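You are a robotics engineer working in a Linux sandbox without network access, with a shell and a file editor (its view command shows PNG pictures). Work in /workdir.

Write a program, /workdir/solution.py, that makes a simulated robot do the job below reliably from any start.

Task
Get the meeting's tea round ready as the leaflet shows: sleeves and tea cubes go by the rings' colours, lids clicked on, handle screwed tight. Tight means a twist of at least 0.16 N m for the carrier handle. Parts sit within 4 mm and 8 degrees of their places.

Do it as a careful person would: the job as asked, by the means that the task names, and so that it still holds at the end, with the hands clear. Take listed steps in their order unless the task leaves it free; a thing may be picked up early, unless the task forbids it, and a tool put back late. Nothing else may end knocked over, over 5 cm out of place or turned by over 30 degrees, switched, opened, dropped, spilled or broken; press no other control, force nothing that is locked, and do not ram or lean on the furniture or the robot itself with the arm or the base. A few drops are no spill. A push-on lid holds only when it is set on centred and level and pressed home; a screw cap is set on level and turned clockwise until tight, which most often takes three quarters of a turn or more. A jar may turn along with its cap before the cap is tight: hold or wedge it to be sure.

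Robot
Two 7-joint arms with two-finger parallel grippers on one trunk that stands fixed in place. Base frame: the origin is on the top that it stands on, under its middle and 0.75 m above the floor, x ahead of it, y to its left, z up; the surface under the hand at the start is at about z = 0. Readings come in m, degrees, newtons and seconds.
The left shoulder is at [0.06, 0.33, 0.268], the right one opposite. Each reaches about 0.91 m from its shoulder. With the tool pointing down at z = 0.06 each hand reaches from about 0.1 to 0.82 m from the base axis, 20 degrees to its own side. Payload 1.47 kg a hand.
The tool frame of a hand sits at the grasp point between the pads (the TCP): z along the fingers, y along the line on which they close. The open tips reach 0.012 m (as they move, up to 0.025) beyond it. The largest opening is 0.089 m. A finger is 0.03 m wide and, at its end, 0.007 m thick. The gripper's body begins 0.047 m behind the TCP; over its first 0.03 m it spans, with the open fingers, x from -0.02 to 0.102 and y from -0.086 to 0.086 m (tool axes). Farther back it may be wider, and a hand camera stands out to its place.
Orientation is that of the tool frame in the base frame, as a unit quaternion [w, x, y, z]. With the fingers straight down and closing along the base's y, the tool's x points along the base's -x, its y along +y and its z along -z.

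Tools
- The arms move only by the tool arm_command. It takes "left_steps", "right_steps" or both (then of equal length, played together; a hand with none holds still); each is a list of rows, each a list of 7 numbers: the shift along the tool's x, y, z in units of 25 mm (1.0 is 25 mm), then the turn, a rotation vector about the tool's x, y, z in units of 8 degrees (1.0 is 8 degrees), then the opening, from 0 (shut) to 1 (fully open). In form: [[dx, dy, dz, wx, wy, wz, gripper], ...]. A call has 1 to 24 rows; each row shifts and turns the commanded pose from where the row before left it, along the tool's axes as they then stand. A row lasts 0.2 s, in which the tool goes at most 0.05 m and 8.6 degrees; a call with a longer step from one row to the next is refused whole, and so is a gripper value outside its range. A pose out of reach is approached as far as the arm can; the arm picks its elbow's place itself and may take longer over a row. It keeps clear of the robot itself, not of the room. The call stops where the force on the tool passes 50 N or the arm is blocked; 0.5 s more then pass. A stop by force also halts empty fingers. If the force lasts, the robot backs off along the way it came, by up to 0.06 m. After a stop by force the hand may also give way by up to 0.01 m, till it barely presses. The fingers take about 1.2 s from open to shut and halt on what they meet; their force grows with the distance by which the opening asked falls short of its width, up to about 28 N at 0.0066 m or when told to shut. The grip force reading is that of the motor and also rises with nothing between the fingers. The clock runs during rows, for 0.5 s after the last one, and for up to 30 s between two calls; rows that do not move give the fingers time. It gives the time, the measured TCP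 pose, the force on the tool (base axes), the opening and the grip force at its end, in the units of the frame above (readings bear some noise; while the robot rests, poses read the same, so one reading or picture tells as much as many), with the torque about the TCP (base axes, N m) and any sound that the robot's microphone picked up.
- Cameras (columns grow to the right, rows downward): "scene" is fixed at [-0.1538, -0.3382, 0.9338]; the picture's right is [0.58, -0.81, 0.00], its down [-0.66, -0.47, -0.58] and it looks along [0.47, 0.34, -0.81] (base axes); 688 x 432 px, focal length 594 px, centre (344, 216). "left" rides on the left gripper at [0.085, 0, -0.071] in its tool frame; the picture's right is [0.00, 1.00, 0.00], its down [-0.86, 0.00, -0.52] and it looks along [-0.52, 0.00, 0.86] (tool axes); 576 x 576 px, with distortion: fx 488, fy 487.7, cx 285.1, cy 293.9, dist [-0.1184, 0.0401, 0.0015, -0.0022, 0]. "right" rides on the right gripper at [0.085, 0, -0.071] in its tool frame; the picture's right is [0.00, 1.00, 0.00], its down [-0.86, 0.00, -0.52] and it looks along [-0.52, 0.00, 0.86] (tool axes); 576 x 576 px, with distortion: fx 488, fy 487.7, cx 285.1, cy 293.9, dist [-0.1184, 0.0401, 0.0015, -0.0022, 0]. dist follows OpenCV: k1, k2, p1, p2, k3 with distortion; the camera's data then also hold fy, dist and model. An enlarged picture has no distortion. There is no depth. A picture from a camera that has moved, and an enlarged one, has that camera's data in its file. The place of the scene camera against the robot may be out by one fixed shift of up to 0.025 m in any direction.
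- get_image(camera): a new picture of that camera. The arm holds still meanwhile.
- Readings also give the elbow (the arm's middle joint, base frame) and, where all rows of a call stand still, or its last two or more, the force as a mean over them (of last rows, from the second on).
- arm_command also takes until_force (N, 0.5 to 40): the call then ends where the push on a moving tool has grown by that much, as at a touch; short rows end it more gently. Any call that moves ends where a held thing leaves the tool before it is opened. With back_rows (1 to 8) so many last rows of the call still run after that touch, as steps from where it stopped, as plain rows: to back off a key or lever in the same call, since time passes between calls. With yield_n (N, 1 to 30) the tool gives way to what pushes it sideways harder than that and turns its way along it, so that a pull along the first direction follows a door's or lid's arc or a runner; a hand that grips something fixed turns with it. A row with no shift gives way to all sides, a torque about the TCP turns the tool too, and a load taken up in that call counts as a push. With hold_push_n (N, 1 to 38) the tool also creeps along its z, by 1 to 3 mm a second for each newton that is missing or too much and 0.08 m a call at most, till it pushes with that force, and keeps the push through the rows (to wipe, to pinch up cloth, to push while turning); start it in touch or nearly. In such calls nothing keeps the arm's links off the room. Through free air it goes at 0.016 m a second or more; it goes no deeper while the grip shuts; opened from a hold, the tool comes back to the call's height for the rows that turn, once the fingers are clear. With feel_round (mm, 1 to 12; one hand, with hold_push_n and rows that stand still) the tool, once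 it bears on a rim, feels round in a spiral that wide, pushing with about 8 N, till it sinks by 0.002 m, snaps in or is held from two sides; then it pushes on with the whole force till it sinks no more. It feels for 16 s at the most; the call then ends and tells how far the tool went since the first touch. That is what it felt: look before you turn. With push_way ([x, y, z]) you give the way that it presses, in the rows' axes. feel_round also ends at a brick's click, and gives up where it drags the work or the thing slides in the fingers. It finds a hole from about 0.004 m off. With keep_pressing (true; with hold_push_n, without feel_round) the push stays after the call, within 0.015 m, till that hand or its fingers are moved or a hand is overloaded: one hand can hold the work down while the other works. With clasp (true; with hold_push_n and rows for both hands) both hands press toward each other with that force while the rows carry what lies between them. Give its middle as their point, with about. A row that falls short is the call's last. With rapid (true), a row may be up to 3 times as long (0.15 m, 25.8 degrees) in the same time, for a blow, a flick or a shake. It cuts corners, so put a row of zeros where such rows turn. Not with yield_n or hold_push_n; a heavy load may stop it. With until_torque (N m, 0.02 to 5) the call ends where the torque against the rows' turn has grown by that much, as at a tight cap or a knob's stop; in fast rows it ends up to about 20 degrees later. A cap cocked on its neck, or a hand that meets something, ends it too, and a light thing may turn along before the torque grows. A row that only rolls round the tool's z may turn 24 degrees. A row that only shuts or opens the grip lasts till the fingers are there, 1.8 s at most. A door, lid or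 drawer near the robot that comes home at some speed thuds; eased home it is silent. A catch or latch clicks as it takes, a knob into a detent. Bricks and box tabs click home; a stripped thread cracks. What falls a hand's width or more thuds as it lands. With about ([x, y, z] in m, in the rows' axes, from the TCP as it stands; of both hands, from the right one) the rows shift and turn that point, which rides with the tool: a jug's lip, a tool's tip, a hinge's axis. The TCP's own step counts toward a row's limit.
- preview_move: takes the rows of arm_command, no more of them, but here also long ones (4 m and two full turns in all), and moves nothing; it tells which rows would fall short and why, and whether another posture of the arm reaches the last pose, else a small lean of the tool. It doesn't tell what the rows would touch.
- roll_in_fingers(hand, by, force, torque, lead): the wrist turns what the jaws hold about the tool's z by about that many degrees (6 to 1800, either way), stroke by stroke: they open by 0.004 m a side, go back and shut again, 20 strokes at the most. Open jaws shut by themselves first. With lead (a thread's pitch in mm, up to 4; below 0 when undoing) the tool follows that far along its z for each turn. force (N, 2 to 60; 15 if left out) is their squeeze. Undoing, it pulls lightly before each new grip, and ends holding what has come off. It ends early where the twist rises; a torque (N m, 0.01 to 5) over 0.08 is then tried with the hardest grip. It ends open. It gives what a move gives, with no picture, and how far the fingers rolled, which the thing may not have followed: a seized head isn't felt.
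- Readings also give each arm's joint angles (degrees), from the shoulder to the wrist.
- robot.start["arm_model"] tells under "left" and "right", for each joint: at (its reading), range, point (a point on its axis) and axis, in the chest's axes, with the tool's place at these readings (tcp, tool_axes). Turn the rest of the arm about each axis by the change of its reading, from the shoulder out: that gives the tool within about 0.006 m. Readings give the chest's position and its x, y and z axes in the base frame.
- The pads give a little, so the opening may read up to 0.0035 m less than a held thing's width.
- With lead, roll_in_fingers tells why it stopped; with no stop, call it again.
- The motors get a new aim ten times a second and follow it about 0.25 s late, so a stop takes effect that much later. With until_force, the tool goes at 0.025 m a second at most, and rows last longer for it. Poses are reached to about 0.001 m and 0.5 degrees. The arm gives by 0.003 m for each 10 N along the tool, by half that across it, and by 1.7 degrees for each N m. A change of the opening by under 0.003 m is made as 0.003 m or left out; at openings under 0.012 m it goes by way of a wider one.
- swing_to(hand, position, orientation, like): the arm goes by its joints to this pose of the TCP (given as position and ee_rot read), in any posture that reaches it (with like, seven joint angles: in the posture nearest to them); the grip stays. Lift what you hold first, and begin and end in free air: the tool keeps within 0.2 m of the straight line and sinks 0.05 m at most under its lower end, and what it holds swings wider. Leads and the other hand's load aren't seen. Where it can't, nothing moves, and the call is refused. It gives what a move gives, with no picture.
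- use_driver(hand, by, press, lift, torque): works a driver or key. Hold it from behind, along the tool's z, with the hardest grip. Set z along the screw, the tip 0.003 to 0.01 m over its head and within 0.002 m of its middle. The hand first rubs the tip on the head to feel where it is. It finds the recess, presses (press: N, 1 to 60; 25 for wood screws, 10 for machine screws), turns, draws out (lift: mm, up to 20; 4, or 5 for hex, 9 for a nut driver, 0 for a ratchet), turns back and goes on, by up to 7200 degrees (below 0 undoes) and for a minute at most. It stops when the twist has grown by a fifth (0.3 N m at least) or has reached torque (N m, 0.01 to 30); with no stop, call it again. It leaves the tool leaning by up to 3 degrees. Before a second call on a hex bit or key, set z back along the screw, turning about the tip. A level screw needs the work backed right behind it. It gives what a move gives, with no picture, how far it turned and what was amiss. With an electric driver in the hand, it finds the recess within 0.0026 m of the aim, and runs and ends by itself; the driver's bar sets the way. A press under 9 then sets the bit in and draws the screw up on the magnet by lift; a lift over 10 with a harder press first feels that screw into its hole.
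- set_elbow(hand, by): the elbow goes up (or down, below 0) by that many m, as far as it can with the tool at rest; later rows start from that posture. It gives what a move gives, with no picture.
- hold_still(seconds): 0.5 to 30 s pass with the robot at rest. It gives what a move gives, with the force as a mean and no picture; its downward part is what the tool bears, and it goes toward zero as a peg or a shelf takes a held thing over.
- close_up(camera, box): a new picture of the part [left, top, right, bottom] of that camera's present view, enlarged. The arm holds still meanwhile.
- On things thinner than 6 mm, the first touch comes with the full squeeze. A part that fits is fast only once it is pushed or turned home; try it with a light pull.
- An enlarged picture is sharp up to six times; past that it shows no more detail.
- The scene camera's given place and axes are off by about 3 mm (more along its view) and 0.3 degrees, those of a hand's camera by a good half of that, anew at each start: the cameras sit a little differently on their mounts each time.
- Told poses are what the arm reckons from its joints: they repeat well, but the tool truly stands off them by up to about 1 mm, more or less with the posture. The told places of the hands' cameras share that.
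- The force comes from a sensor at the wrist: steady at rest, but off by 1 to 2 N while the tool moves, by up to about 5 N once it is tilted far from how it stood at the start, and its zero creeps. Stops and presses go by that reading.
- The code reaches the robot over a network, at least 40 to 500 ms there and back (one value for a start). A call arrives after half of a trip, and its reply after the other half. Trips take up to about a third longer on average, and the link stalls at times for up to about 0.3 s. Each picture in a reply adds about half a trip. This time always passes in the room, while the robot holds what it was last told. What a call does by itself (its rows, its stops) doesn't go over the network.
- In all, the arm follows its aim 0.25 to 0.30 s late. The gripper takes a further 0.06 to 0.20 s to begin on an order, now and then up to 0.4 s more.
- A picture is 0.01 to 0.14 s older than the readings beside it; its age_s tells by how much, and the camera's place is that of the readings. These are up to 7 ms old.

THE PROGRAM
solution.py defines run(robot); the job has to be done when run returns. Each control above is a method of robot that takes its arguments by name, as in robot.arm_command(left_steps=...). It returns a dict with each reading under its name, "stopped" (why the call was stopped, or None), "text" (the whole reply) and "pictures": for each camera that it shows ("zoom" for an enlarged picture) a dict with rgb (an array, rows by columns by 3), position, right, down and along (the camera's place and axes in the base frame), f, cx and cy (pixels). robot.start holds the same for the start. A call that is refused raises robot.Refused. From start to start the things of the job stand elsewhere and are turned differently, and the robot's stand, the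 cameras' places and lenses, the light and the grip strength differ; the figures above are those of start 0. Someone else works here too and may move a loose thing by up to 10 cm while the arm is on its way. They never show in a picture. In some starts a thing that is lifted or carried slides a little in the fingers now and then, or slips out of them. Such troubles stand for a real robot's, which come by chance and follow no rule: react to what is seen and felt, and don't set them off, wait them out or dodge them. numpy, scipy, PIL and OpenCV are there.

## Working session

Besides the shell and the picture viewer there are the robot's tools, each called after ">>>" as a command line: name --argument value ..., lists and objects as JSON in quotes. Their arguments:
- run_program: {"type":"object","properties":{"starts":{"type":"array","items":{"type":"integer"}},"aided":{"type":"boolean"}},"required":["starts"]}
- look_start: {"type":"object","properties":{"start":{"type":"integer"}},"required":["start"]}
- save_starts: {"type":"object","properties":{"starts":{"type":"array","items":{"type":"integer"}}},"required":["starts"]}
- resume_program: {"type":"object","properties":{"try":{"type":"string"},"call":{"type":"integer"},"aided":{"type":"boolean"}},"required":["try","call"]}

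Start 0 reads:
clock: 0.0
left_position: [0.3973, 0.2371, 0.2875]
left_ee_rot: [0.0, 0.0, 1.0, 0.0]
left_force: [0.0, 0.0, 0.0]
left_moment: [0.0, 0.0, 0.0]
left_width: 0.0888
left_gripper_force: 0.1
left_joint angles: [71.9, -37.6, -43.5, 130.0, -25.2, 80.3, -140.5]
left_elbow: [0.0478, 0.4832, 0.523]
right_position: [0.4329, -0.164, 0.2657]
right_ee_rot: [0.0, 0.0, 1.0, 0.0]
right_force: [0.0, 0.0, 0.0]
right_moment: [0.0, 0.0, 0.0]
right_width: 0.0888
right_gripper_force: 0.0
right_joint angles: [82.9, -22.3, -51.5, 123.8, -18.3, 71.5, -140.3]
right_elbow: [0.0911, -0.4162, 0.5509]
chest position: [-0.0001, 0.0001, 0.268]
chest axes: [[1.0, -0.0002, 0.0], [0.0002, 1.0, 0.0], [0.0, 0.0, 1.0]]
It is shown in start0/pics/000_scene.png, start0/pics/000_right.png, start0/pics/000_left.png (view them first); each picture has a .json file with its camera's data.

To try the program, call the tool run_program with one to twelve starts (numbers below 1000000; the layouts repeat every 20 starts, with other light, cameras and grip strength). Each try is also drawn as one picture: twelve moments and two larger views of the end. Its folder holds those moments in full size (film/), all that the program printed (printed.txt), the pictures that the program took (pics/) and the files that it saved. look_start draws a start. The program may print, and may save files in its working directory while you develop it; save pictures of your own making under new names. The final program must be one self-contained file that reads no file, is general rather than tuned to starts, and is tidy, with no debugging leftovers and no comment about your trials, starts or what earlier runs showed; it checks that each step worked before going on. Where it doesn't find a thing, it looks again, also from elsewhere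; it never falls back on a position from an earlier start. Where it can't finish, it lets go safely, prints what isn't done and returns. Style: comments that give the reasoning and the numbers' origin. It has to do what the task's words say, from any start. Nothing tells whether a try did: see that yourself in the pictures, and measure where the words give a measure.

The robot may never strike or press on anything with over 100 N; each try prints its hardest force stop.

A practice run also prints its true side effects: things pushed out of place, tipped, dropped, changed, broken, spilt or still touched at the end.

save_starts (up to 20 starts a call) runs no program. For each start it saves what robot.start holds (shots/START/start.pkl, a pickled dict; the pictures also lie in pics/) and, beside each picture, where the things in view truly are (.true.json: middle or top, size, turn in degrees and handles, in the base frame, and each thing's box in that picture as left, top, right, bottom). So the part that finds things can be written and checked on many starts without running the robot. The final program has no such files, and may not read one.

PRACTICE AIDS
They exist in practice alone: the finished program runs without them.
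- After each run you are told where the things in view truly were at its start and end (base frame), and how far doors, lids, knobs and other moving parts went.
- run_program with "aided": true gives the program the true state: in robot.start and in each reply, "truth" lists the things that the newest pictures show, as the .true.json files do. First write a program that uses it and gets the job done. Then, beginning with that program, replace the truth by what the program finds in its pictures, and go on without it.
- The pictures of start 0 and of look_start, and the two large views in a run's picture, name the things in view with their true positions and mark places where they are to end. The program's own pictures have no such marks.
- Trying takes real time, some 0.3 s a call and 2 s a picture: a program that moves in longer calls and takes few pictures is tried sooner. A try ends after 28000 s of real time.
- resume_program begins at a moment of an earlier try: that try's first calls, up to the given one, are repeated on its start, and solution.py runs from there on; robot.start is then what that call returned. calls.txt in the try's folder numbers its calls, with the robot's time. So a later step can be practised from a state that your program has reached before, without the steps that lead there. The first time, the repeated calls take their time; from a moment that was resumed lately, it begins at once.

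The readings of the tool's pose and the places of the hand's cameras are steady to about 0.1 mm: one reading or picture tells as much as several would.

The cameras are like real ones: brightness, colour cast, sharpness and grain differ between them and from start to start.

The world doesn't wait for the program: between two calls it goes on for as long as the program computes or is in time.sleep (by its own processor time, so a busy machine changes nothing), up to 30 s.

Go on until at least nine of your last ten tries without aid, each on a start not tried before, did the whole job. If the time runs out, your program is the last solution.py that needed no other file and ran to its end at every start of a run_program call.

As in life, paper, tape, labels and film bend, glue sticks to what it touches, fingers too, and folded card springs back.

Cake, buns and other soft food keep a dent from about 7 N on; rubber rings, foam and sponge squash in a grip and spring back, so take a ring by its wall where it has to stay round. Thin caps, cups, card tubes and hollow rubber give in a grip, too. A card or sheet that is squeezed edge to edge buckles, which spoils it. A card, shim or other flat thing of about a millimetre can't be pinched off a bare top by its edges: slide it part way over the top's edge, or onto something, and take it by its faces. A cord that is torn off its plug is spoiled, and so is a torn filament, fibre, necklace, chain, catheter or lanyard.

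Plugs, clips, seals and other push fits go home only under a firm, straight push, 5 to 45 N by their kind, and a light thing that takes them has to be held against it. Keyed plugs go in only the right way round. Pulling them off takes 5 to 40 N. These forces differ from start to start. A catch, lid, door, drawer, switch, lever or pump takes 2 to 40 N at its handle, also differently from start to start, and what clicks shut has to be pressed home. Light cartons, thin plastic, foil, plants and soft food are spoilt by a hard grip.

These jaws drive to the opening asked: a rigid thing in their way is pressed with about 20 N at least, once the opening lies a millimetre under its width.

```bash
cd /workdir; ls -laR . | head -60; cat start0/pics/*.json; nproc; free -g; python3 -c "import cv2, scipy, numpy; print(cv2.__version__, scipy.__version__, numpy.__version__)"
```

```text
.:
total 16
drwxr-xr-x  4 agent agent 4096 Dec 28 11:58 .
drwxr-xr-x 22 root  root  4096 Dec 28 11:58 ..
drwxr-xr-x  2 agent agent 4096 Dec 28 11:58 pics
drwxr-xr-x  3 agent agent 4096 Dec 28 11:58 start0

./pics:
total 8
drwxr-xr-x 2 agent agent 4096 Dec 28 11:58 .
drwxr-xr-x 4 agent agent 4096 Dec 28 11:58 ..

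./start0:
total 12
drwxr-xr-x 3 agent agent 4096 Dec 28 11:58 .
drwxr-xr-x 4 agent agent 4096 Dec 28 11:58 ..
drwxr-xr-x 2 agent agent 4096 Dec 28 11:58 pics

./start0/pics:
total 1216
drwxr-xr-x 2 agent agent   4096 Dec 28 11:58 .
drwxr-xr-x 3 agent agent   4096 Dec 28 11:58 ..
-rw-r--r-- 1 agent agent    275 Jan  1  1970 000_left.json
-rw-r--r-- 1 agent agent 374135 Jan  1  1970 000_left.png
-rw-r--r-- 1 agent agent    275 Jan  1  1970 000_right.json
-rw-r--r-- 1 agent agent 433166 Jan  1  1970 000_right.png
-rw-r--r-- 1 agent agent    198 Jan  1  1970 000_scene.json
-rw-r--r-- 1 agent agent 412445 Jan  1  1970 000_scene.png
{"position": [0.3119, 0.2376, 0.3572], "right": [-0.0007, 1.0, -0.0003], "down": [0.8561, 0.0008, 0.5168], "along": [0.5168, 0.0001, -0.8561], "f": 488.0, "cx": 285.1, "cy": 293.9, "fy": 487.7, "dist": [-0.1184, 0.0401, 0.0015, -0.0022, 0], "model": "radial", "age_s": 0.023}{"position": [0.3477, -0.1635, 0.3364], "right": [-0.0005, 1.0, -0.0001], "down": [0.8558, 0.0005, 0.5174], "along": [0.5174, 0.0001, -0.8558], "f": 488.0, "cx": 285.1, "cy": 293.9, "fy": 487.7, "dist": [-0.1184, 0.0401, 0.0015, -0.0022, 0], "model": "radial", "age_s": 0.05}{"position": [-0.1538, -0.3382, 0.9338], "right": [0.5837, -0.8119, 0.0], "down": [-0.6593, -0.474, -0.5836], "along": [0.4739, 0.3407, -0.812], "f": 593.5, "cx": 344.0, "cy": 216.0, "age_s": 0.034}2
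               total        used        free      shared  buff/cache   available
Mem:               3           0           3           0           0           3
Swap:              0           0           0
4.12.0 1.16.1 2.3.5
```

View /workdir/start0/pics/000_scene.png

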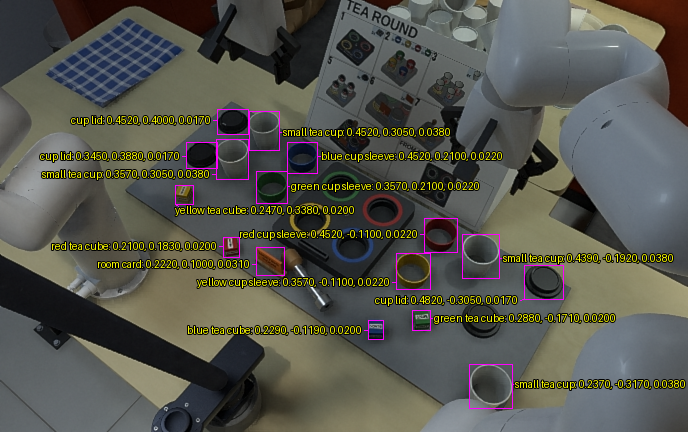

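View /workdir/start0/pics/000_right.png

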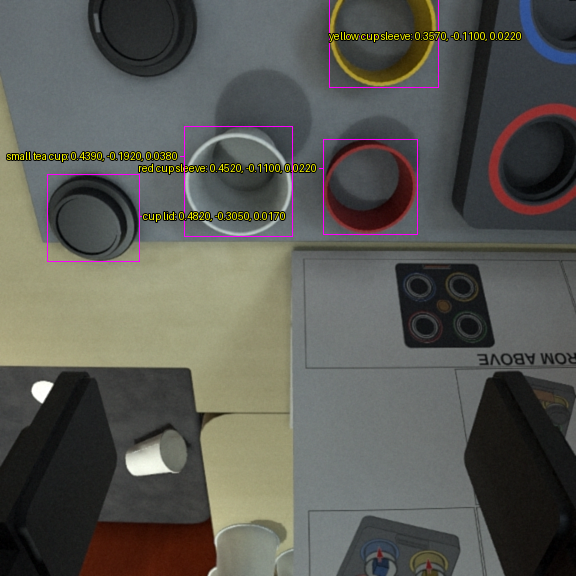

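View /workdir/start0/pics/000_left.png

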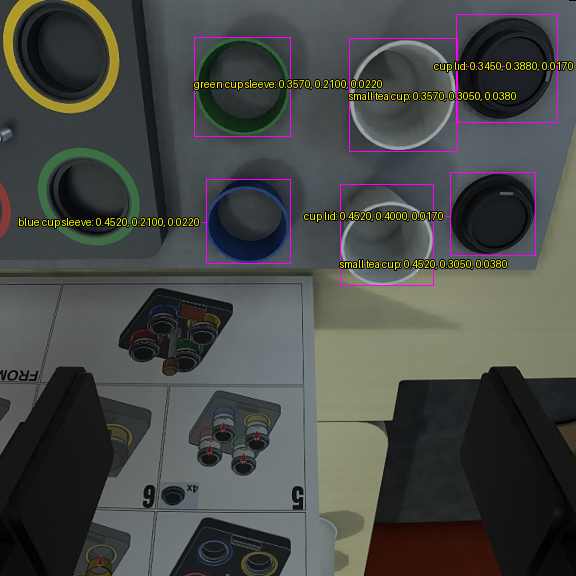

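>>> save_starts --starts '[0,1,2,3,4,5,6,7,8,9,10,11,12,13,14,15,16,17,18,19]'

```text
shots/0: start.pkl, pics/000_scene.true.json, pics/000_right.true.json, pics/000_left.true.json
shots/1: start.pkl, pics/000_scene.true.json, pics/000_right.true.json, pics/000_left.true.json
shots/2: start.pkl, pics/000_scene.true.json, pics/000_right.true.json, pics/000_left.true.json
shots/3: start.pkl, pics/000_scene.true.json, pics/000_right.true.json, pics/000_left.true.json
shots/4: start.pkl, pics/000_scene.true.json, pics/000_right.true.json, pics/000_left.true.json
shots/5: start.pkl, pics/000_scene.true.json, pics/000_right.true.json, pics/000_left.true.json
shots/6: start.pkl, pics/000_scene.true.json, pics/000_right.true.json, pics/000_left.true.json
shots/7: start.pkl, pics/000_scene.true.json, pics/000_right.true.json, pics/000_left.true.json
shots/8: start.pkl, pics/000_scene.true.json, pics/000_right.true.json, pics/000_left.true.json
shots/9: start.pkl, pics/000_scene.true.json, pics/000_right.true.json, pics/000_left.true.json
shots/10: start.pkl, pics/000_scene.true.json, pics/000_right.true.json, pics/000_left.true.json
shots/11: start.pkl, pics/000_scene.true.json, pics/000_right.true.json, pics/000_left.true.json
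shots/12: start.pkl, pics/000_scene.true.json, pics/000_right.true.json, pics/000_left.true.json
shots/13: start.pkl, pics/000_scene.true.json, pics/000_right.true.json, pics/000_left.true.json
shots/14: start.pkl, pics/000_scene.true.json, pics/000_right.true.json, pics/000_left.true.json
shots/15: start.pkl, pics/000_scene.true.json, pics/000_right.true.json, pics/000_left.true.json
shots/16: start.pkl, pics/000_scene.true.json, pics/000_right.true.json, pics/000_left.true.json
shots/17: start.pkl, pics/000_scene.true.json, pics/000_right.true.json, pics/000_left.true.json
shots/18: start.pkl, pics/000_scene.true.json, pics/000_right.true.json, pics/000_left.true.json
shots/19: start.pkl, pics/000_scene.true.json, pics/000_right.true.json, pics/000_left.true.json
```

>>> look_start --start 1

```text
clock: 0.0
left_position: [0.4174, 0.3333, 0.2761]
left_ee_rot: [0.001, 0.001, 1.0, 0.0]
left_force: [0.0, 0.0, 0.0]
left_moment: [0.0, 0.0, 0.0]
left_width: 0.0887
left_gripper_force: 0.0
left_joint angles: [-53.2, -33.8, 42.3, 130.9, 22.7, 76.4, 158.3]
left_elbow: [0.01, 0.2039, 0.5331]
right_position: [0.3842, -0.0759, 0.3279]
right_ee_rot: [0.0, 0.001, 1.0, 0.0]
right_force: [0.0, 0.0, 0.0]
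right_moment: [0.0, 0.0, 0.0]
right_width: 0.0887
right_gripper_force: 0.0
right_joint angles: [40.5, -13.1, -2.1, 114.3, -0.5, 78.8, -141.5]
right_elbow: [0.05, -0.3409, 0.5651]
chest position: [-0.0, 0.0, 0.2681]
chest axes: [[1.0, -0.0002, 0.0], [0.0002, 1.0, 0.0], [0.0, 0.0, 1.0]]
pictures: runs/002_start1/pics/000_scene.png, runs/002_start1/pics/000_right.png, runs/002_start1/pics/000_left.png
```

```bash
cd /workdir; ls shots/0 shots/0/pics; cat shots/0/pics/000_scene.true.json; echo; python3 -c "
import pickle
d=pickle.load(open('shots/0/start.pkl','rb'))
for k,v in d.items():
    if k=='pictures':
        for c,p in v.items(): print(c,{a:(b if a!='rgb' else b.shape) for a,b in p.items()})
    else: print(k,':',v)
"
```

```text
shots/0:
pics
start.pkl

shots/0/pics:
000_left.json
000_left.png
000_left.true.json
000_right.json
000_right.png
000_right.true.json
000_scene.json
000_scene.png
000_scene.true.json
{"time_s": 0.0, "things": [{"name": "green cup sleeve", "centre": [0.357, 0.21, 0.022], "size": [0.06, 0.06, 0.028], "yaw": -90.0, "tilt": 0, "foot_top_z": [0.008, 0.036], "box": [256, 171, 287, 203]}, {"name": "small tea cup", "centre": [0.452, 0.305, 0.038], "size": [0.062, 0.062, 0.06], "yaw": -90.0, "tilt": 0, "foot_top_z": [0.008, 0.068], "box": [249, 111, 279, 150]}, {"name": "green tea cube", "centre": [0.288, -0.171, 0.02], "size": [0.024, 0.024, 0.024], "yaw": 130.0, "tilt": 0, "foot_top_z": [0.008, 0.032], "box": [412, 310, 430, 330]}, {"name": "red cup sleeve", "centre": [0.452, -0.11, 0.022], "size": [0.06, 0.06, 0.028], "yaw": -90.0, "tilt": 0, "foot_top_z": [0.008, 0.036], "box": [424, 218, 457, 252]}, {"name": "small tea cup", "centre": [0.237, -0.317, 0.038], "size": [0.062, 0.062, 0.06], "yaw": 61.0, "tilt": 0, "foot_top_z": [0.008, 0.068], "box":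 [469, 364, 512, 408]}, {"name": "red tea cube", "centre": [0.21, 0.183, 0.02], "size": [0.024, 0.024, 0.024], "yaw": -133.0, "tilt": 0, "foot_top_z": [0.008, 0.032], "box": [223, 237, 239, 257]}, {"name": "yellow cup sleeve", "centre": [0.357, -0.11, 0.022], "size": [0.06, 0.06, 0.028], "yaw": -90.0, "tilt": 0, "foot_top_z": [0.008, 0.036], "box": [396, 253, 430, 289]}, {"name": "small tea cup", "centre": [0.357, 0.305, 0.038], "size": [0.062, 0.062, 0.06], "yaw": -90.0, "tilt": 0, "foot_top_z": [0.008, 0.068], "box": [216, 139, 248, 179]}, {"name": "yellow tea cube", "centre": [0.247, 0.338, 0.02], "size": [0.024, 0.024, 0.024], "yaw": 25.0, "tilt": 0, "foot_top_z": [0.008, 0.032], "box": [175, 185, 193, 204]}, {"name": "blue cup sleeve", "centre": [0.452, 0.21, 0.022], "size": [0.06, 0.06, 0.028], "yaw": -90.0, "tilt": 0, "foot_top_z": [0.008, 0.036], "box": [287, 142, 317, 173]}, {"name": "small tea cup", "centre": [0.439, -0.192, 0.038], "size": [0.062, 0.062, 0.06], "yaw": 75.0, "tilt": 0, "foot_top_z": [0.008, 0.068], "box": [462, 234, 499, 278]}, {"name": "blue tea cube", "centre": [0.229, -0.119, 0.02], "size": [0.024, 0.024, 0.024], "yaw": 124.0, "tilt": 0, "foot_top_z": [0.008, 0.032], "box": [368, 320, 383, 339]}, {"name": "room card", "centre": [0.222, 0.1, 0.031], "size": [0.056, 0.004, 0.046], "yaw": -90.0, "tilt": 0, "foot_top_z": [0.008, 0.054], "box": [256, 247, 284, 275]}, {"name": "cup lid", "centre": [0.452, 0.4, 0.017], "size": [0.067, 0.067, 0.017], "yaw": -90.0, "tilt": 0, "foot_top_z": [0.008, 0.025], "box": [217, 109, 248, 134]}, {"name": "cup lid", "centre": [0.482, -0.305, 0.017], "size": [0.067, 0.067, 0.017], "yaw": 180.0, "tilt": 0, "foot_top_z": [0.008, 0.025], "box": [524, 265, 563, 299]}, {"name": "cup lid", "centre": [0.345, 0.388, 0.017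], "size": [0.067, 0.067, 0.017], "yaw": -179.0, "tilt": 0, "foot_top_z": [0.008, 0.025], "box": [186, 142, 217, 168]}]}
stopped : None
text : clock: 0.0
left_position: [0.3973, 0.2371, 0.2875]
left_ee_rot: [0.0, 0.0, 1.0, 0.0]
left_force: [0.0, 0.0, 0.0]
left_moment: [0.0, 0.0, 0.0]
left_width: 0.0888
left_gripper_force: 0.1
left_joint angles: [71.9, -37.6, -43.5, 130.0, -25.2, 80.3, -140.5]
left_elbow: [0.0478, 0.4832, 0.523]
right_position: [0.4329, -0.164, 0.2657]
right_ee_rot: [0.0, 0.0, 1.0, 0.0]
right_force: [0.0, 0.0, 0.0]
right_moment: [0.0, 0.0, 0.0]
right_width: 0.0888
right_gripper_force: 0.0
right_joint angles: [82.9, -22.3, -51.5, 123.8, -18.3, 71.5, -140.3]
right_elbow: [0.0911, -0.4162, 0.5509]
chest position: [-0.0001, 0.0001, 0.268]
chest axes: [[1.0, -0.0002, 0.0], [0.0002, 1.0, 0.0], [0.0, 0.0, 1.0]]
clock : 0.0
left_position : [0.3973, 0.2371, 0.2875]
left_ee_rot : [0.0, 0.0, 1.0, 0.0]
left_force : [0.0, 0.0, 0.0]
left_moment : [0.0, 0.0, 0.0]
left_width : 0.0888
left_gripper_force : 0.1
left_joint angles : [71.9, -37.6, -43.5, 130.0, -25.2, 80.3, -140.5]
left_elbow : [0.0478, 0.4832, 0.523]
right_position : [0.4329, -0.164, 0.2657]
right_ee_rot : [0.0, 0.0, 1.0, 0.0]
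right_force : [0.0, 0.0, 0.0]
right_moment : [0.0, 0.0, 0.0]
right_width : 0.0888
right_gripper_force : 0.0
right_joint angles : [82.9, -22.3, -51.5, 123.8, -18.3, 71.5, -140.3]
right_elbow : [0.0911, -0.4162, 0.5509]
chest position : [-0.0001, 0.0001, 0.268]
chest axes : [[1.0, -0.0002, 0.0], [0.0002, 1.0, 0.0], [0.0, 0.0, 1.0]]
scene {'position': array([-0.1538, -0.3382,  0.9338]), 'right': array([ 0.5837, -0.8119,  0.    ]), 'down': array([-0.6593, -0.474 , -0.5836]), 'along': array([ 0.4739,  0.3407, -0.812 ]), 'f': 593.5, 'cx': 344.0, 'cy': 216.0, 'age_s': 0.034, 'rgb': (432, 688, 3)}
right {'position': array([ 0.3477, -0.1635,  0.3364]), 'right': array([-5.e-04,  1.e+00, -1.e-04]), 'down': array([8.558e-01, 5.000e-04, 5.174e-01]), 'along': array([ 5.174e-01,  1.000e-04, -8.558e-01]), 'f': 488.0, 'cx': 285.1, 'cy': 293.9, 'fy': 487.7, 'dist': array([-0.1184,  0.0401,  0.0015, -0.0022,  0.    ]), 'model': 'radial', 'age_s': 0.05, 'rgb': (576, 576, 3)}
left {'position': array([0.3119, 0.2376, 0.3572]), 'right': array([-7.e-04,  1.e+00, -3.e-04]), 'down': array([8.561e-01, 8.000e-04, 5.168e-01]), 'along': array([ 5.168e-01,  1.000e-04, -8.561e-01]), 'f': 488.0, 'cx': 285.1, 'cy': 293.9, 'fy': 487.7, 'dist': array([-0.1184,  0.0401,  0.0015, -0.0022,  0.    ]), 'model': 'radial', 'age_s': 0.023, 'rgb': (576, 576, 3)}
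arm_model : {'left': {'at': [71.9, -37.64, -43.48, 129.97, -25.25, 80.26, -140.48], 'range': [[-175.0, 175.0], [-116.0, 118.0], [-175.0, 175.0], [-3.0, 181.0], [-175.0, 175.0], [-95.0, 178.0], [-175.0, 175.0]], 'point': [[0.06, 0.33, 0.0], [0.06, 0.33, 0.0], [0.0044, 0.5001, 0.232], [0.0481, 0.4826, 0.2553], [0.3386, 0.2857, 0.2665], [0.3386, 0.2857, 0.2665], [0.3972, 0.2373, 0.1695]], 'axis': [[0.0, 0.0, -1.0], [0.9505, 0.3108, 0.0], [0.1898, -0.5805, -0.7918], [0.5203, 0.7434, -0.4203], [-0.76, 0.6275, 0.169], [0.6367, 0.7711, 0.0001], [-0.0002, 0.0, 1.0]], 'slides': [False, False, False, False, False, False, False], 'tcp': [0.3972, 0.2373, 0.0197], 'tool_axes': [[-1.0, 0.0004, -0.0002], [0.0004, 1.0, 0.0], [0.0002, 0.0, -1.0]]}, 'right': {'at': [82.91, -22.34, -51.47, 123.81, -18.3, 71.45, -140.33], 'range': [[-175.0, 175.0], [-116.0, 118.0], [-175.0, 175.0], [-3.0, 181.0], [-175.0, 175.0], [-95.0, 178.0], [-175.0, 175.0]], 'point': [[0.06, -0.33, 0.0], [0.06, -0.33, 0.0], [0.0463, -0.4405, 0.271], [0.0907, -0.4156, 0.2835], [0.3744, -0.2123, 0.2444], [0.3744, -0.2123, 0.2444], [0.4329, -0.1638, 0.1474]], 'axis': [[0.0, 0.0, 1.0], [-0.9924, 0.1234, 0.0], [-0.0469, -0.3772, 0.925], [-0.5288, 0.7949, 0.2974], [0.7302, 0.6047, -0.3179], [-0.6379, 0.7701, -0.0003], [0.0003, -0.0001, -1.0]], 'slides': [False, False, False, False, False, False, False], 'tcp': [0.433, -0.1638, -0.0024], 'tool_axes': [[-1.0, 0.0006, -0.0003], [0.0006, 1.0, -0.0001], [0.0003, -0.0001, -1.0]]}}
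```

View /workdir/runs/002_start1/pics/000_scene.png

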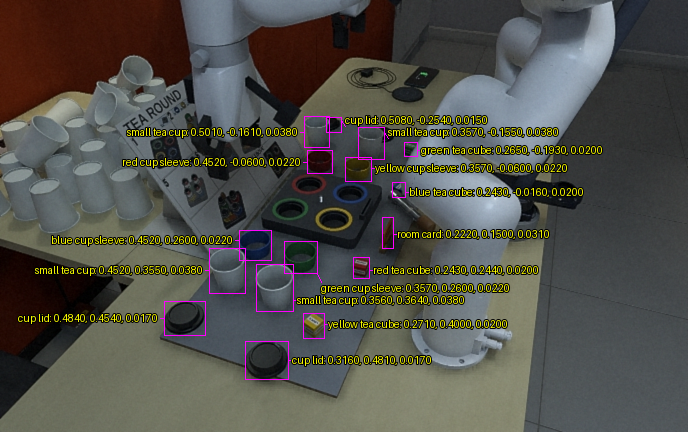

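```bash
cd /workdir; mkdir -p dev; cat > dev/mont.py <<'E'
import pickle,numpy as np,cv2,json
from PIL import Image
for k in range(0,20,4):
    ims=[]
    for s in range(k,k+4):
        d=pickle.load(open(f'shots/{s}/start.pkl','rb'))
        im=d['pictures']['scene']['rgb'].copy()
        print(s,im.shape,d['pictures']['scene']['position'],d['pictures']['scene']['f'],d['left_position'],d['right_position'],d['pictures']['left']['rgb'].shape,d['pictures']['left']['f'],d['pictures']['left'].get('dist'))
        im=cv2.resize(im,(688,432))
        cv2.putText(im,str(s),(5,25),0,1,(255,255,0),2)
        ims.append(im)
    Image.fromarray(np.vstack([np.hstack(ims[:2]),np.hstack(ims[2:])])).save(f'dev/m{k}.png')
E
python3 dev/mont.py
```

```text
0 (432, 688, 3) [-0.1538 -0.3382  0.9338] 593.5 [0.3973, 0.2371, 0.2875] [0.4329, -0.164, 0.2657] (576, 576, 3) 488.0 [-0.1184  0.0401  0.0015 -0.0022  0.    ]
1 (432, 688, 3) [0.0449 0.9003 0.6881] 519.9 [0.4174, 0.3333, 0.2761] [0.3842, -0.0759, 0.3279] (576, 576, 3) 488.0 [-0.1184  0.0401  0.0015 -0.0022  0.    ]
2 (432, 688, 3) [-0.01    0.0939  1.1381] 555.4 [0.4526, 0.2319, 0.3102] [0.4323, -0.1657, 0.2775] (576, 576, 3) 488.0 [-0.1184  0.0401  0.0015 -0.0022  0.    ]
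3 (432, 688, 3) [-0.076  -0.023   1.0628] 593.5 [0.3586, 0.1569, 0.3182] [0.3662, -0.1382, 0.3508] (576, 576, 3) 488.0 [-0.1184  0.0401  0.0015 -0.0022  0.    ]
4 (432, 688, 3) [-0.0958 -0.082   1.0742] 593.5 [0.4517, 0.0979, 0.2775] [0.4523, -0.271, 0.2689] (576, 576, 3) 488.0 [-0.1184  0.0401  0.0015 -0.0022  0.    ]
5 (432, 688, 3) [0.0555 0.0092 1.0713] 572.1 [0.3993, 0.234, 0.2882] [0.441, -0.1398, 0.2927] (576, 576, 3) 488.0 [-0.1184  0.0401  0.0015 -0.0022  0.    ]
6 (432, 688, 3) [-0.015  -0.0785  1.1078] 593.5 [0.3794, 0.0963, 0.3226] [0.4366, -0.2756, 0.33] (576, 576, 3) 488.0 [-0.1184  0.0401  0.0015 -0.0022  0.    ]
7 (432, 688, 3) [-0.0891 -0.013   1.0956] 593.5 [0.4109, 0.213, 0.2951] [0.4333, -0.3304, 0.2961] (576, 576, 3) 488.0 [-0.1184  0.0401  0.0015 -0.0022  0.    ]
8 (432, 688, 3) [-0.1679 -0.4086  0.9172] 593.5 [0.4181, 0.1983, 0.2537] [0.4372, -0.1519, 0.2921] (576, 576, 3) 488.0 [-0.1184  0.0401  0.0015 -0.0022  0.    ]
9 (432, 688, 3) [-0.1203 -0.0162  1.0523] 593.5 [0.4627, 0.2729, 0.2945] [0.4229, -0.1877, 0.2708] (576, 576, 3) 488.0 [-0.1184  0.0401  0.0015 -0.0022  0.    ]
10 (432, 688, 3) [0.0528 0.089  1.1233] 555.9 [0.4586, 0.45, 0.3555] [0.4617, -0.0276, 0.3571] (576, 576, 3) 488.0 [-0.1184  0.0401  0.0015 -0.0022  0.    ]
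11 (432, 688, 3) [-8.450e-02 -2.000e-04  7.668e-01] 303.3 [0.3434, 0.189, 0.3346] [0.3741, -0.1161, 0.3012] (576, 576, 3) 488.0 [-0.1184  0.0401  0.0015 -0.0022  0.    ]
12 (432, 688, 3) [-0.079   0.9057  0.4881] 568.3 [0.4303, 0.1711, 0.2655] [0.4384, -0.1477, 0.2797] (576, 576, 3) 488.0 [-0.1184  0.0401  0.0015 -0.0022  0.    ]
13 (432, 688, 3) [-0.1029  0.0608  1.0752] 593.5 [0.3657, 0.2833, 0.315] [0.3832, -0.0814, 0.3255] (576, 576, 3) 488.0 [-0.1184  0.0401  0.0015 -0.0022  0.    ]
14 (432, 688, 3) [0.0253 0.1564 1.0816] 568.9 [0.4, 0.2333, 0.3204] [0.3763, -0.1101, 0.309] (576, 576, 3) 488.0 [-0.1184  0.0401  0.0015 -0.0022  0.    ]
15 (432, 688, 3) [-0.0864  0.0072  0.7655] 350.1 [0.3722, 0.275, 0.3351] [0.3899, -0.0344, 0.3332] (576, 576, 3) 488.0 [-0.1184  0.0401  0.0015 -0.0022  0.    ]
16 (432, 688, 3) [ 0.0272 -0.19    1.0949] 593.5 [0.46, 0.0504, 0.2336] [0.3474, -0.3058, 0.345] (576, 576, 3) 488.0 [-0.1184  0.0401  0.0015 -0.0022  0.    ]
17 (432, 688, 3) [-0.1262 -0.2115  1.4219] 593.5 [0.411, 0.2135, 0.2798] [0.3794, -0.0975, 0.3347] (576, 576, 3) 488.0 [-0.1184  0.0401  0.0015 -0.0022  0.    ]
18 (432, 688, 3) [-0.0763  0.0881  1.0795] 593.5 [0.3496, 0.3029, 0.3353] [0.463, -0.0084, 0.3582] (576, 576, 3) 488.0 [-0.1184  0.0401  0.0015 -0.0022  0.    ]
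19 (432, 688, 3) [-0.0201  0.047   1.1219] 593.5 [0.3322, 0.2072, 0.351] [0.4331, -0.163, 0.2608] (576, 576, 3) 488.0 [-0.1184  0.0401  0.0015 -0.0022  0.    ]
```

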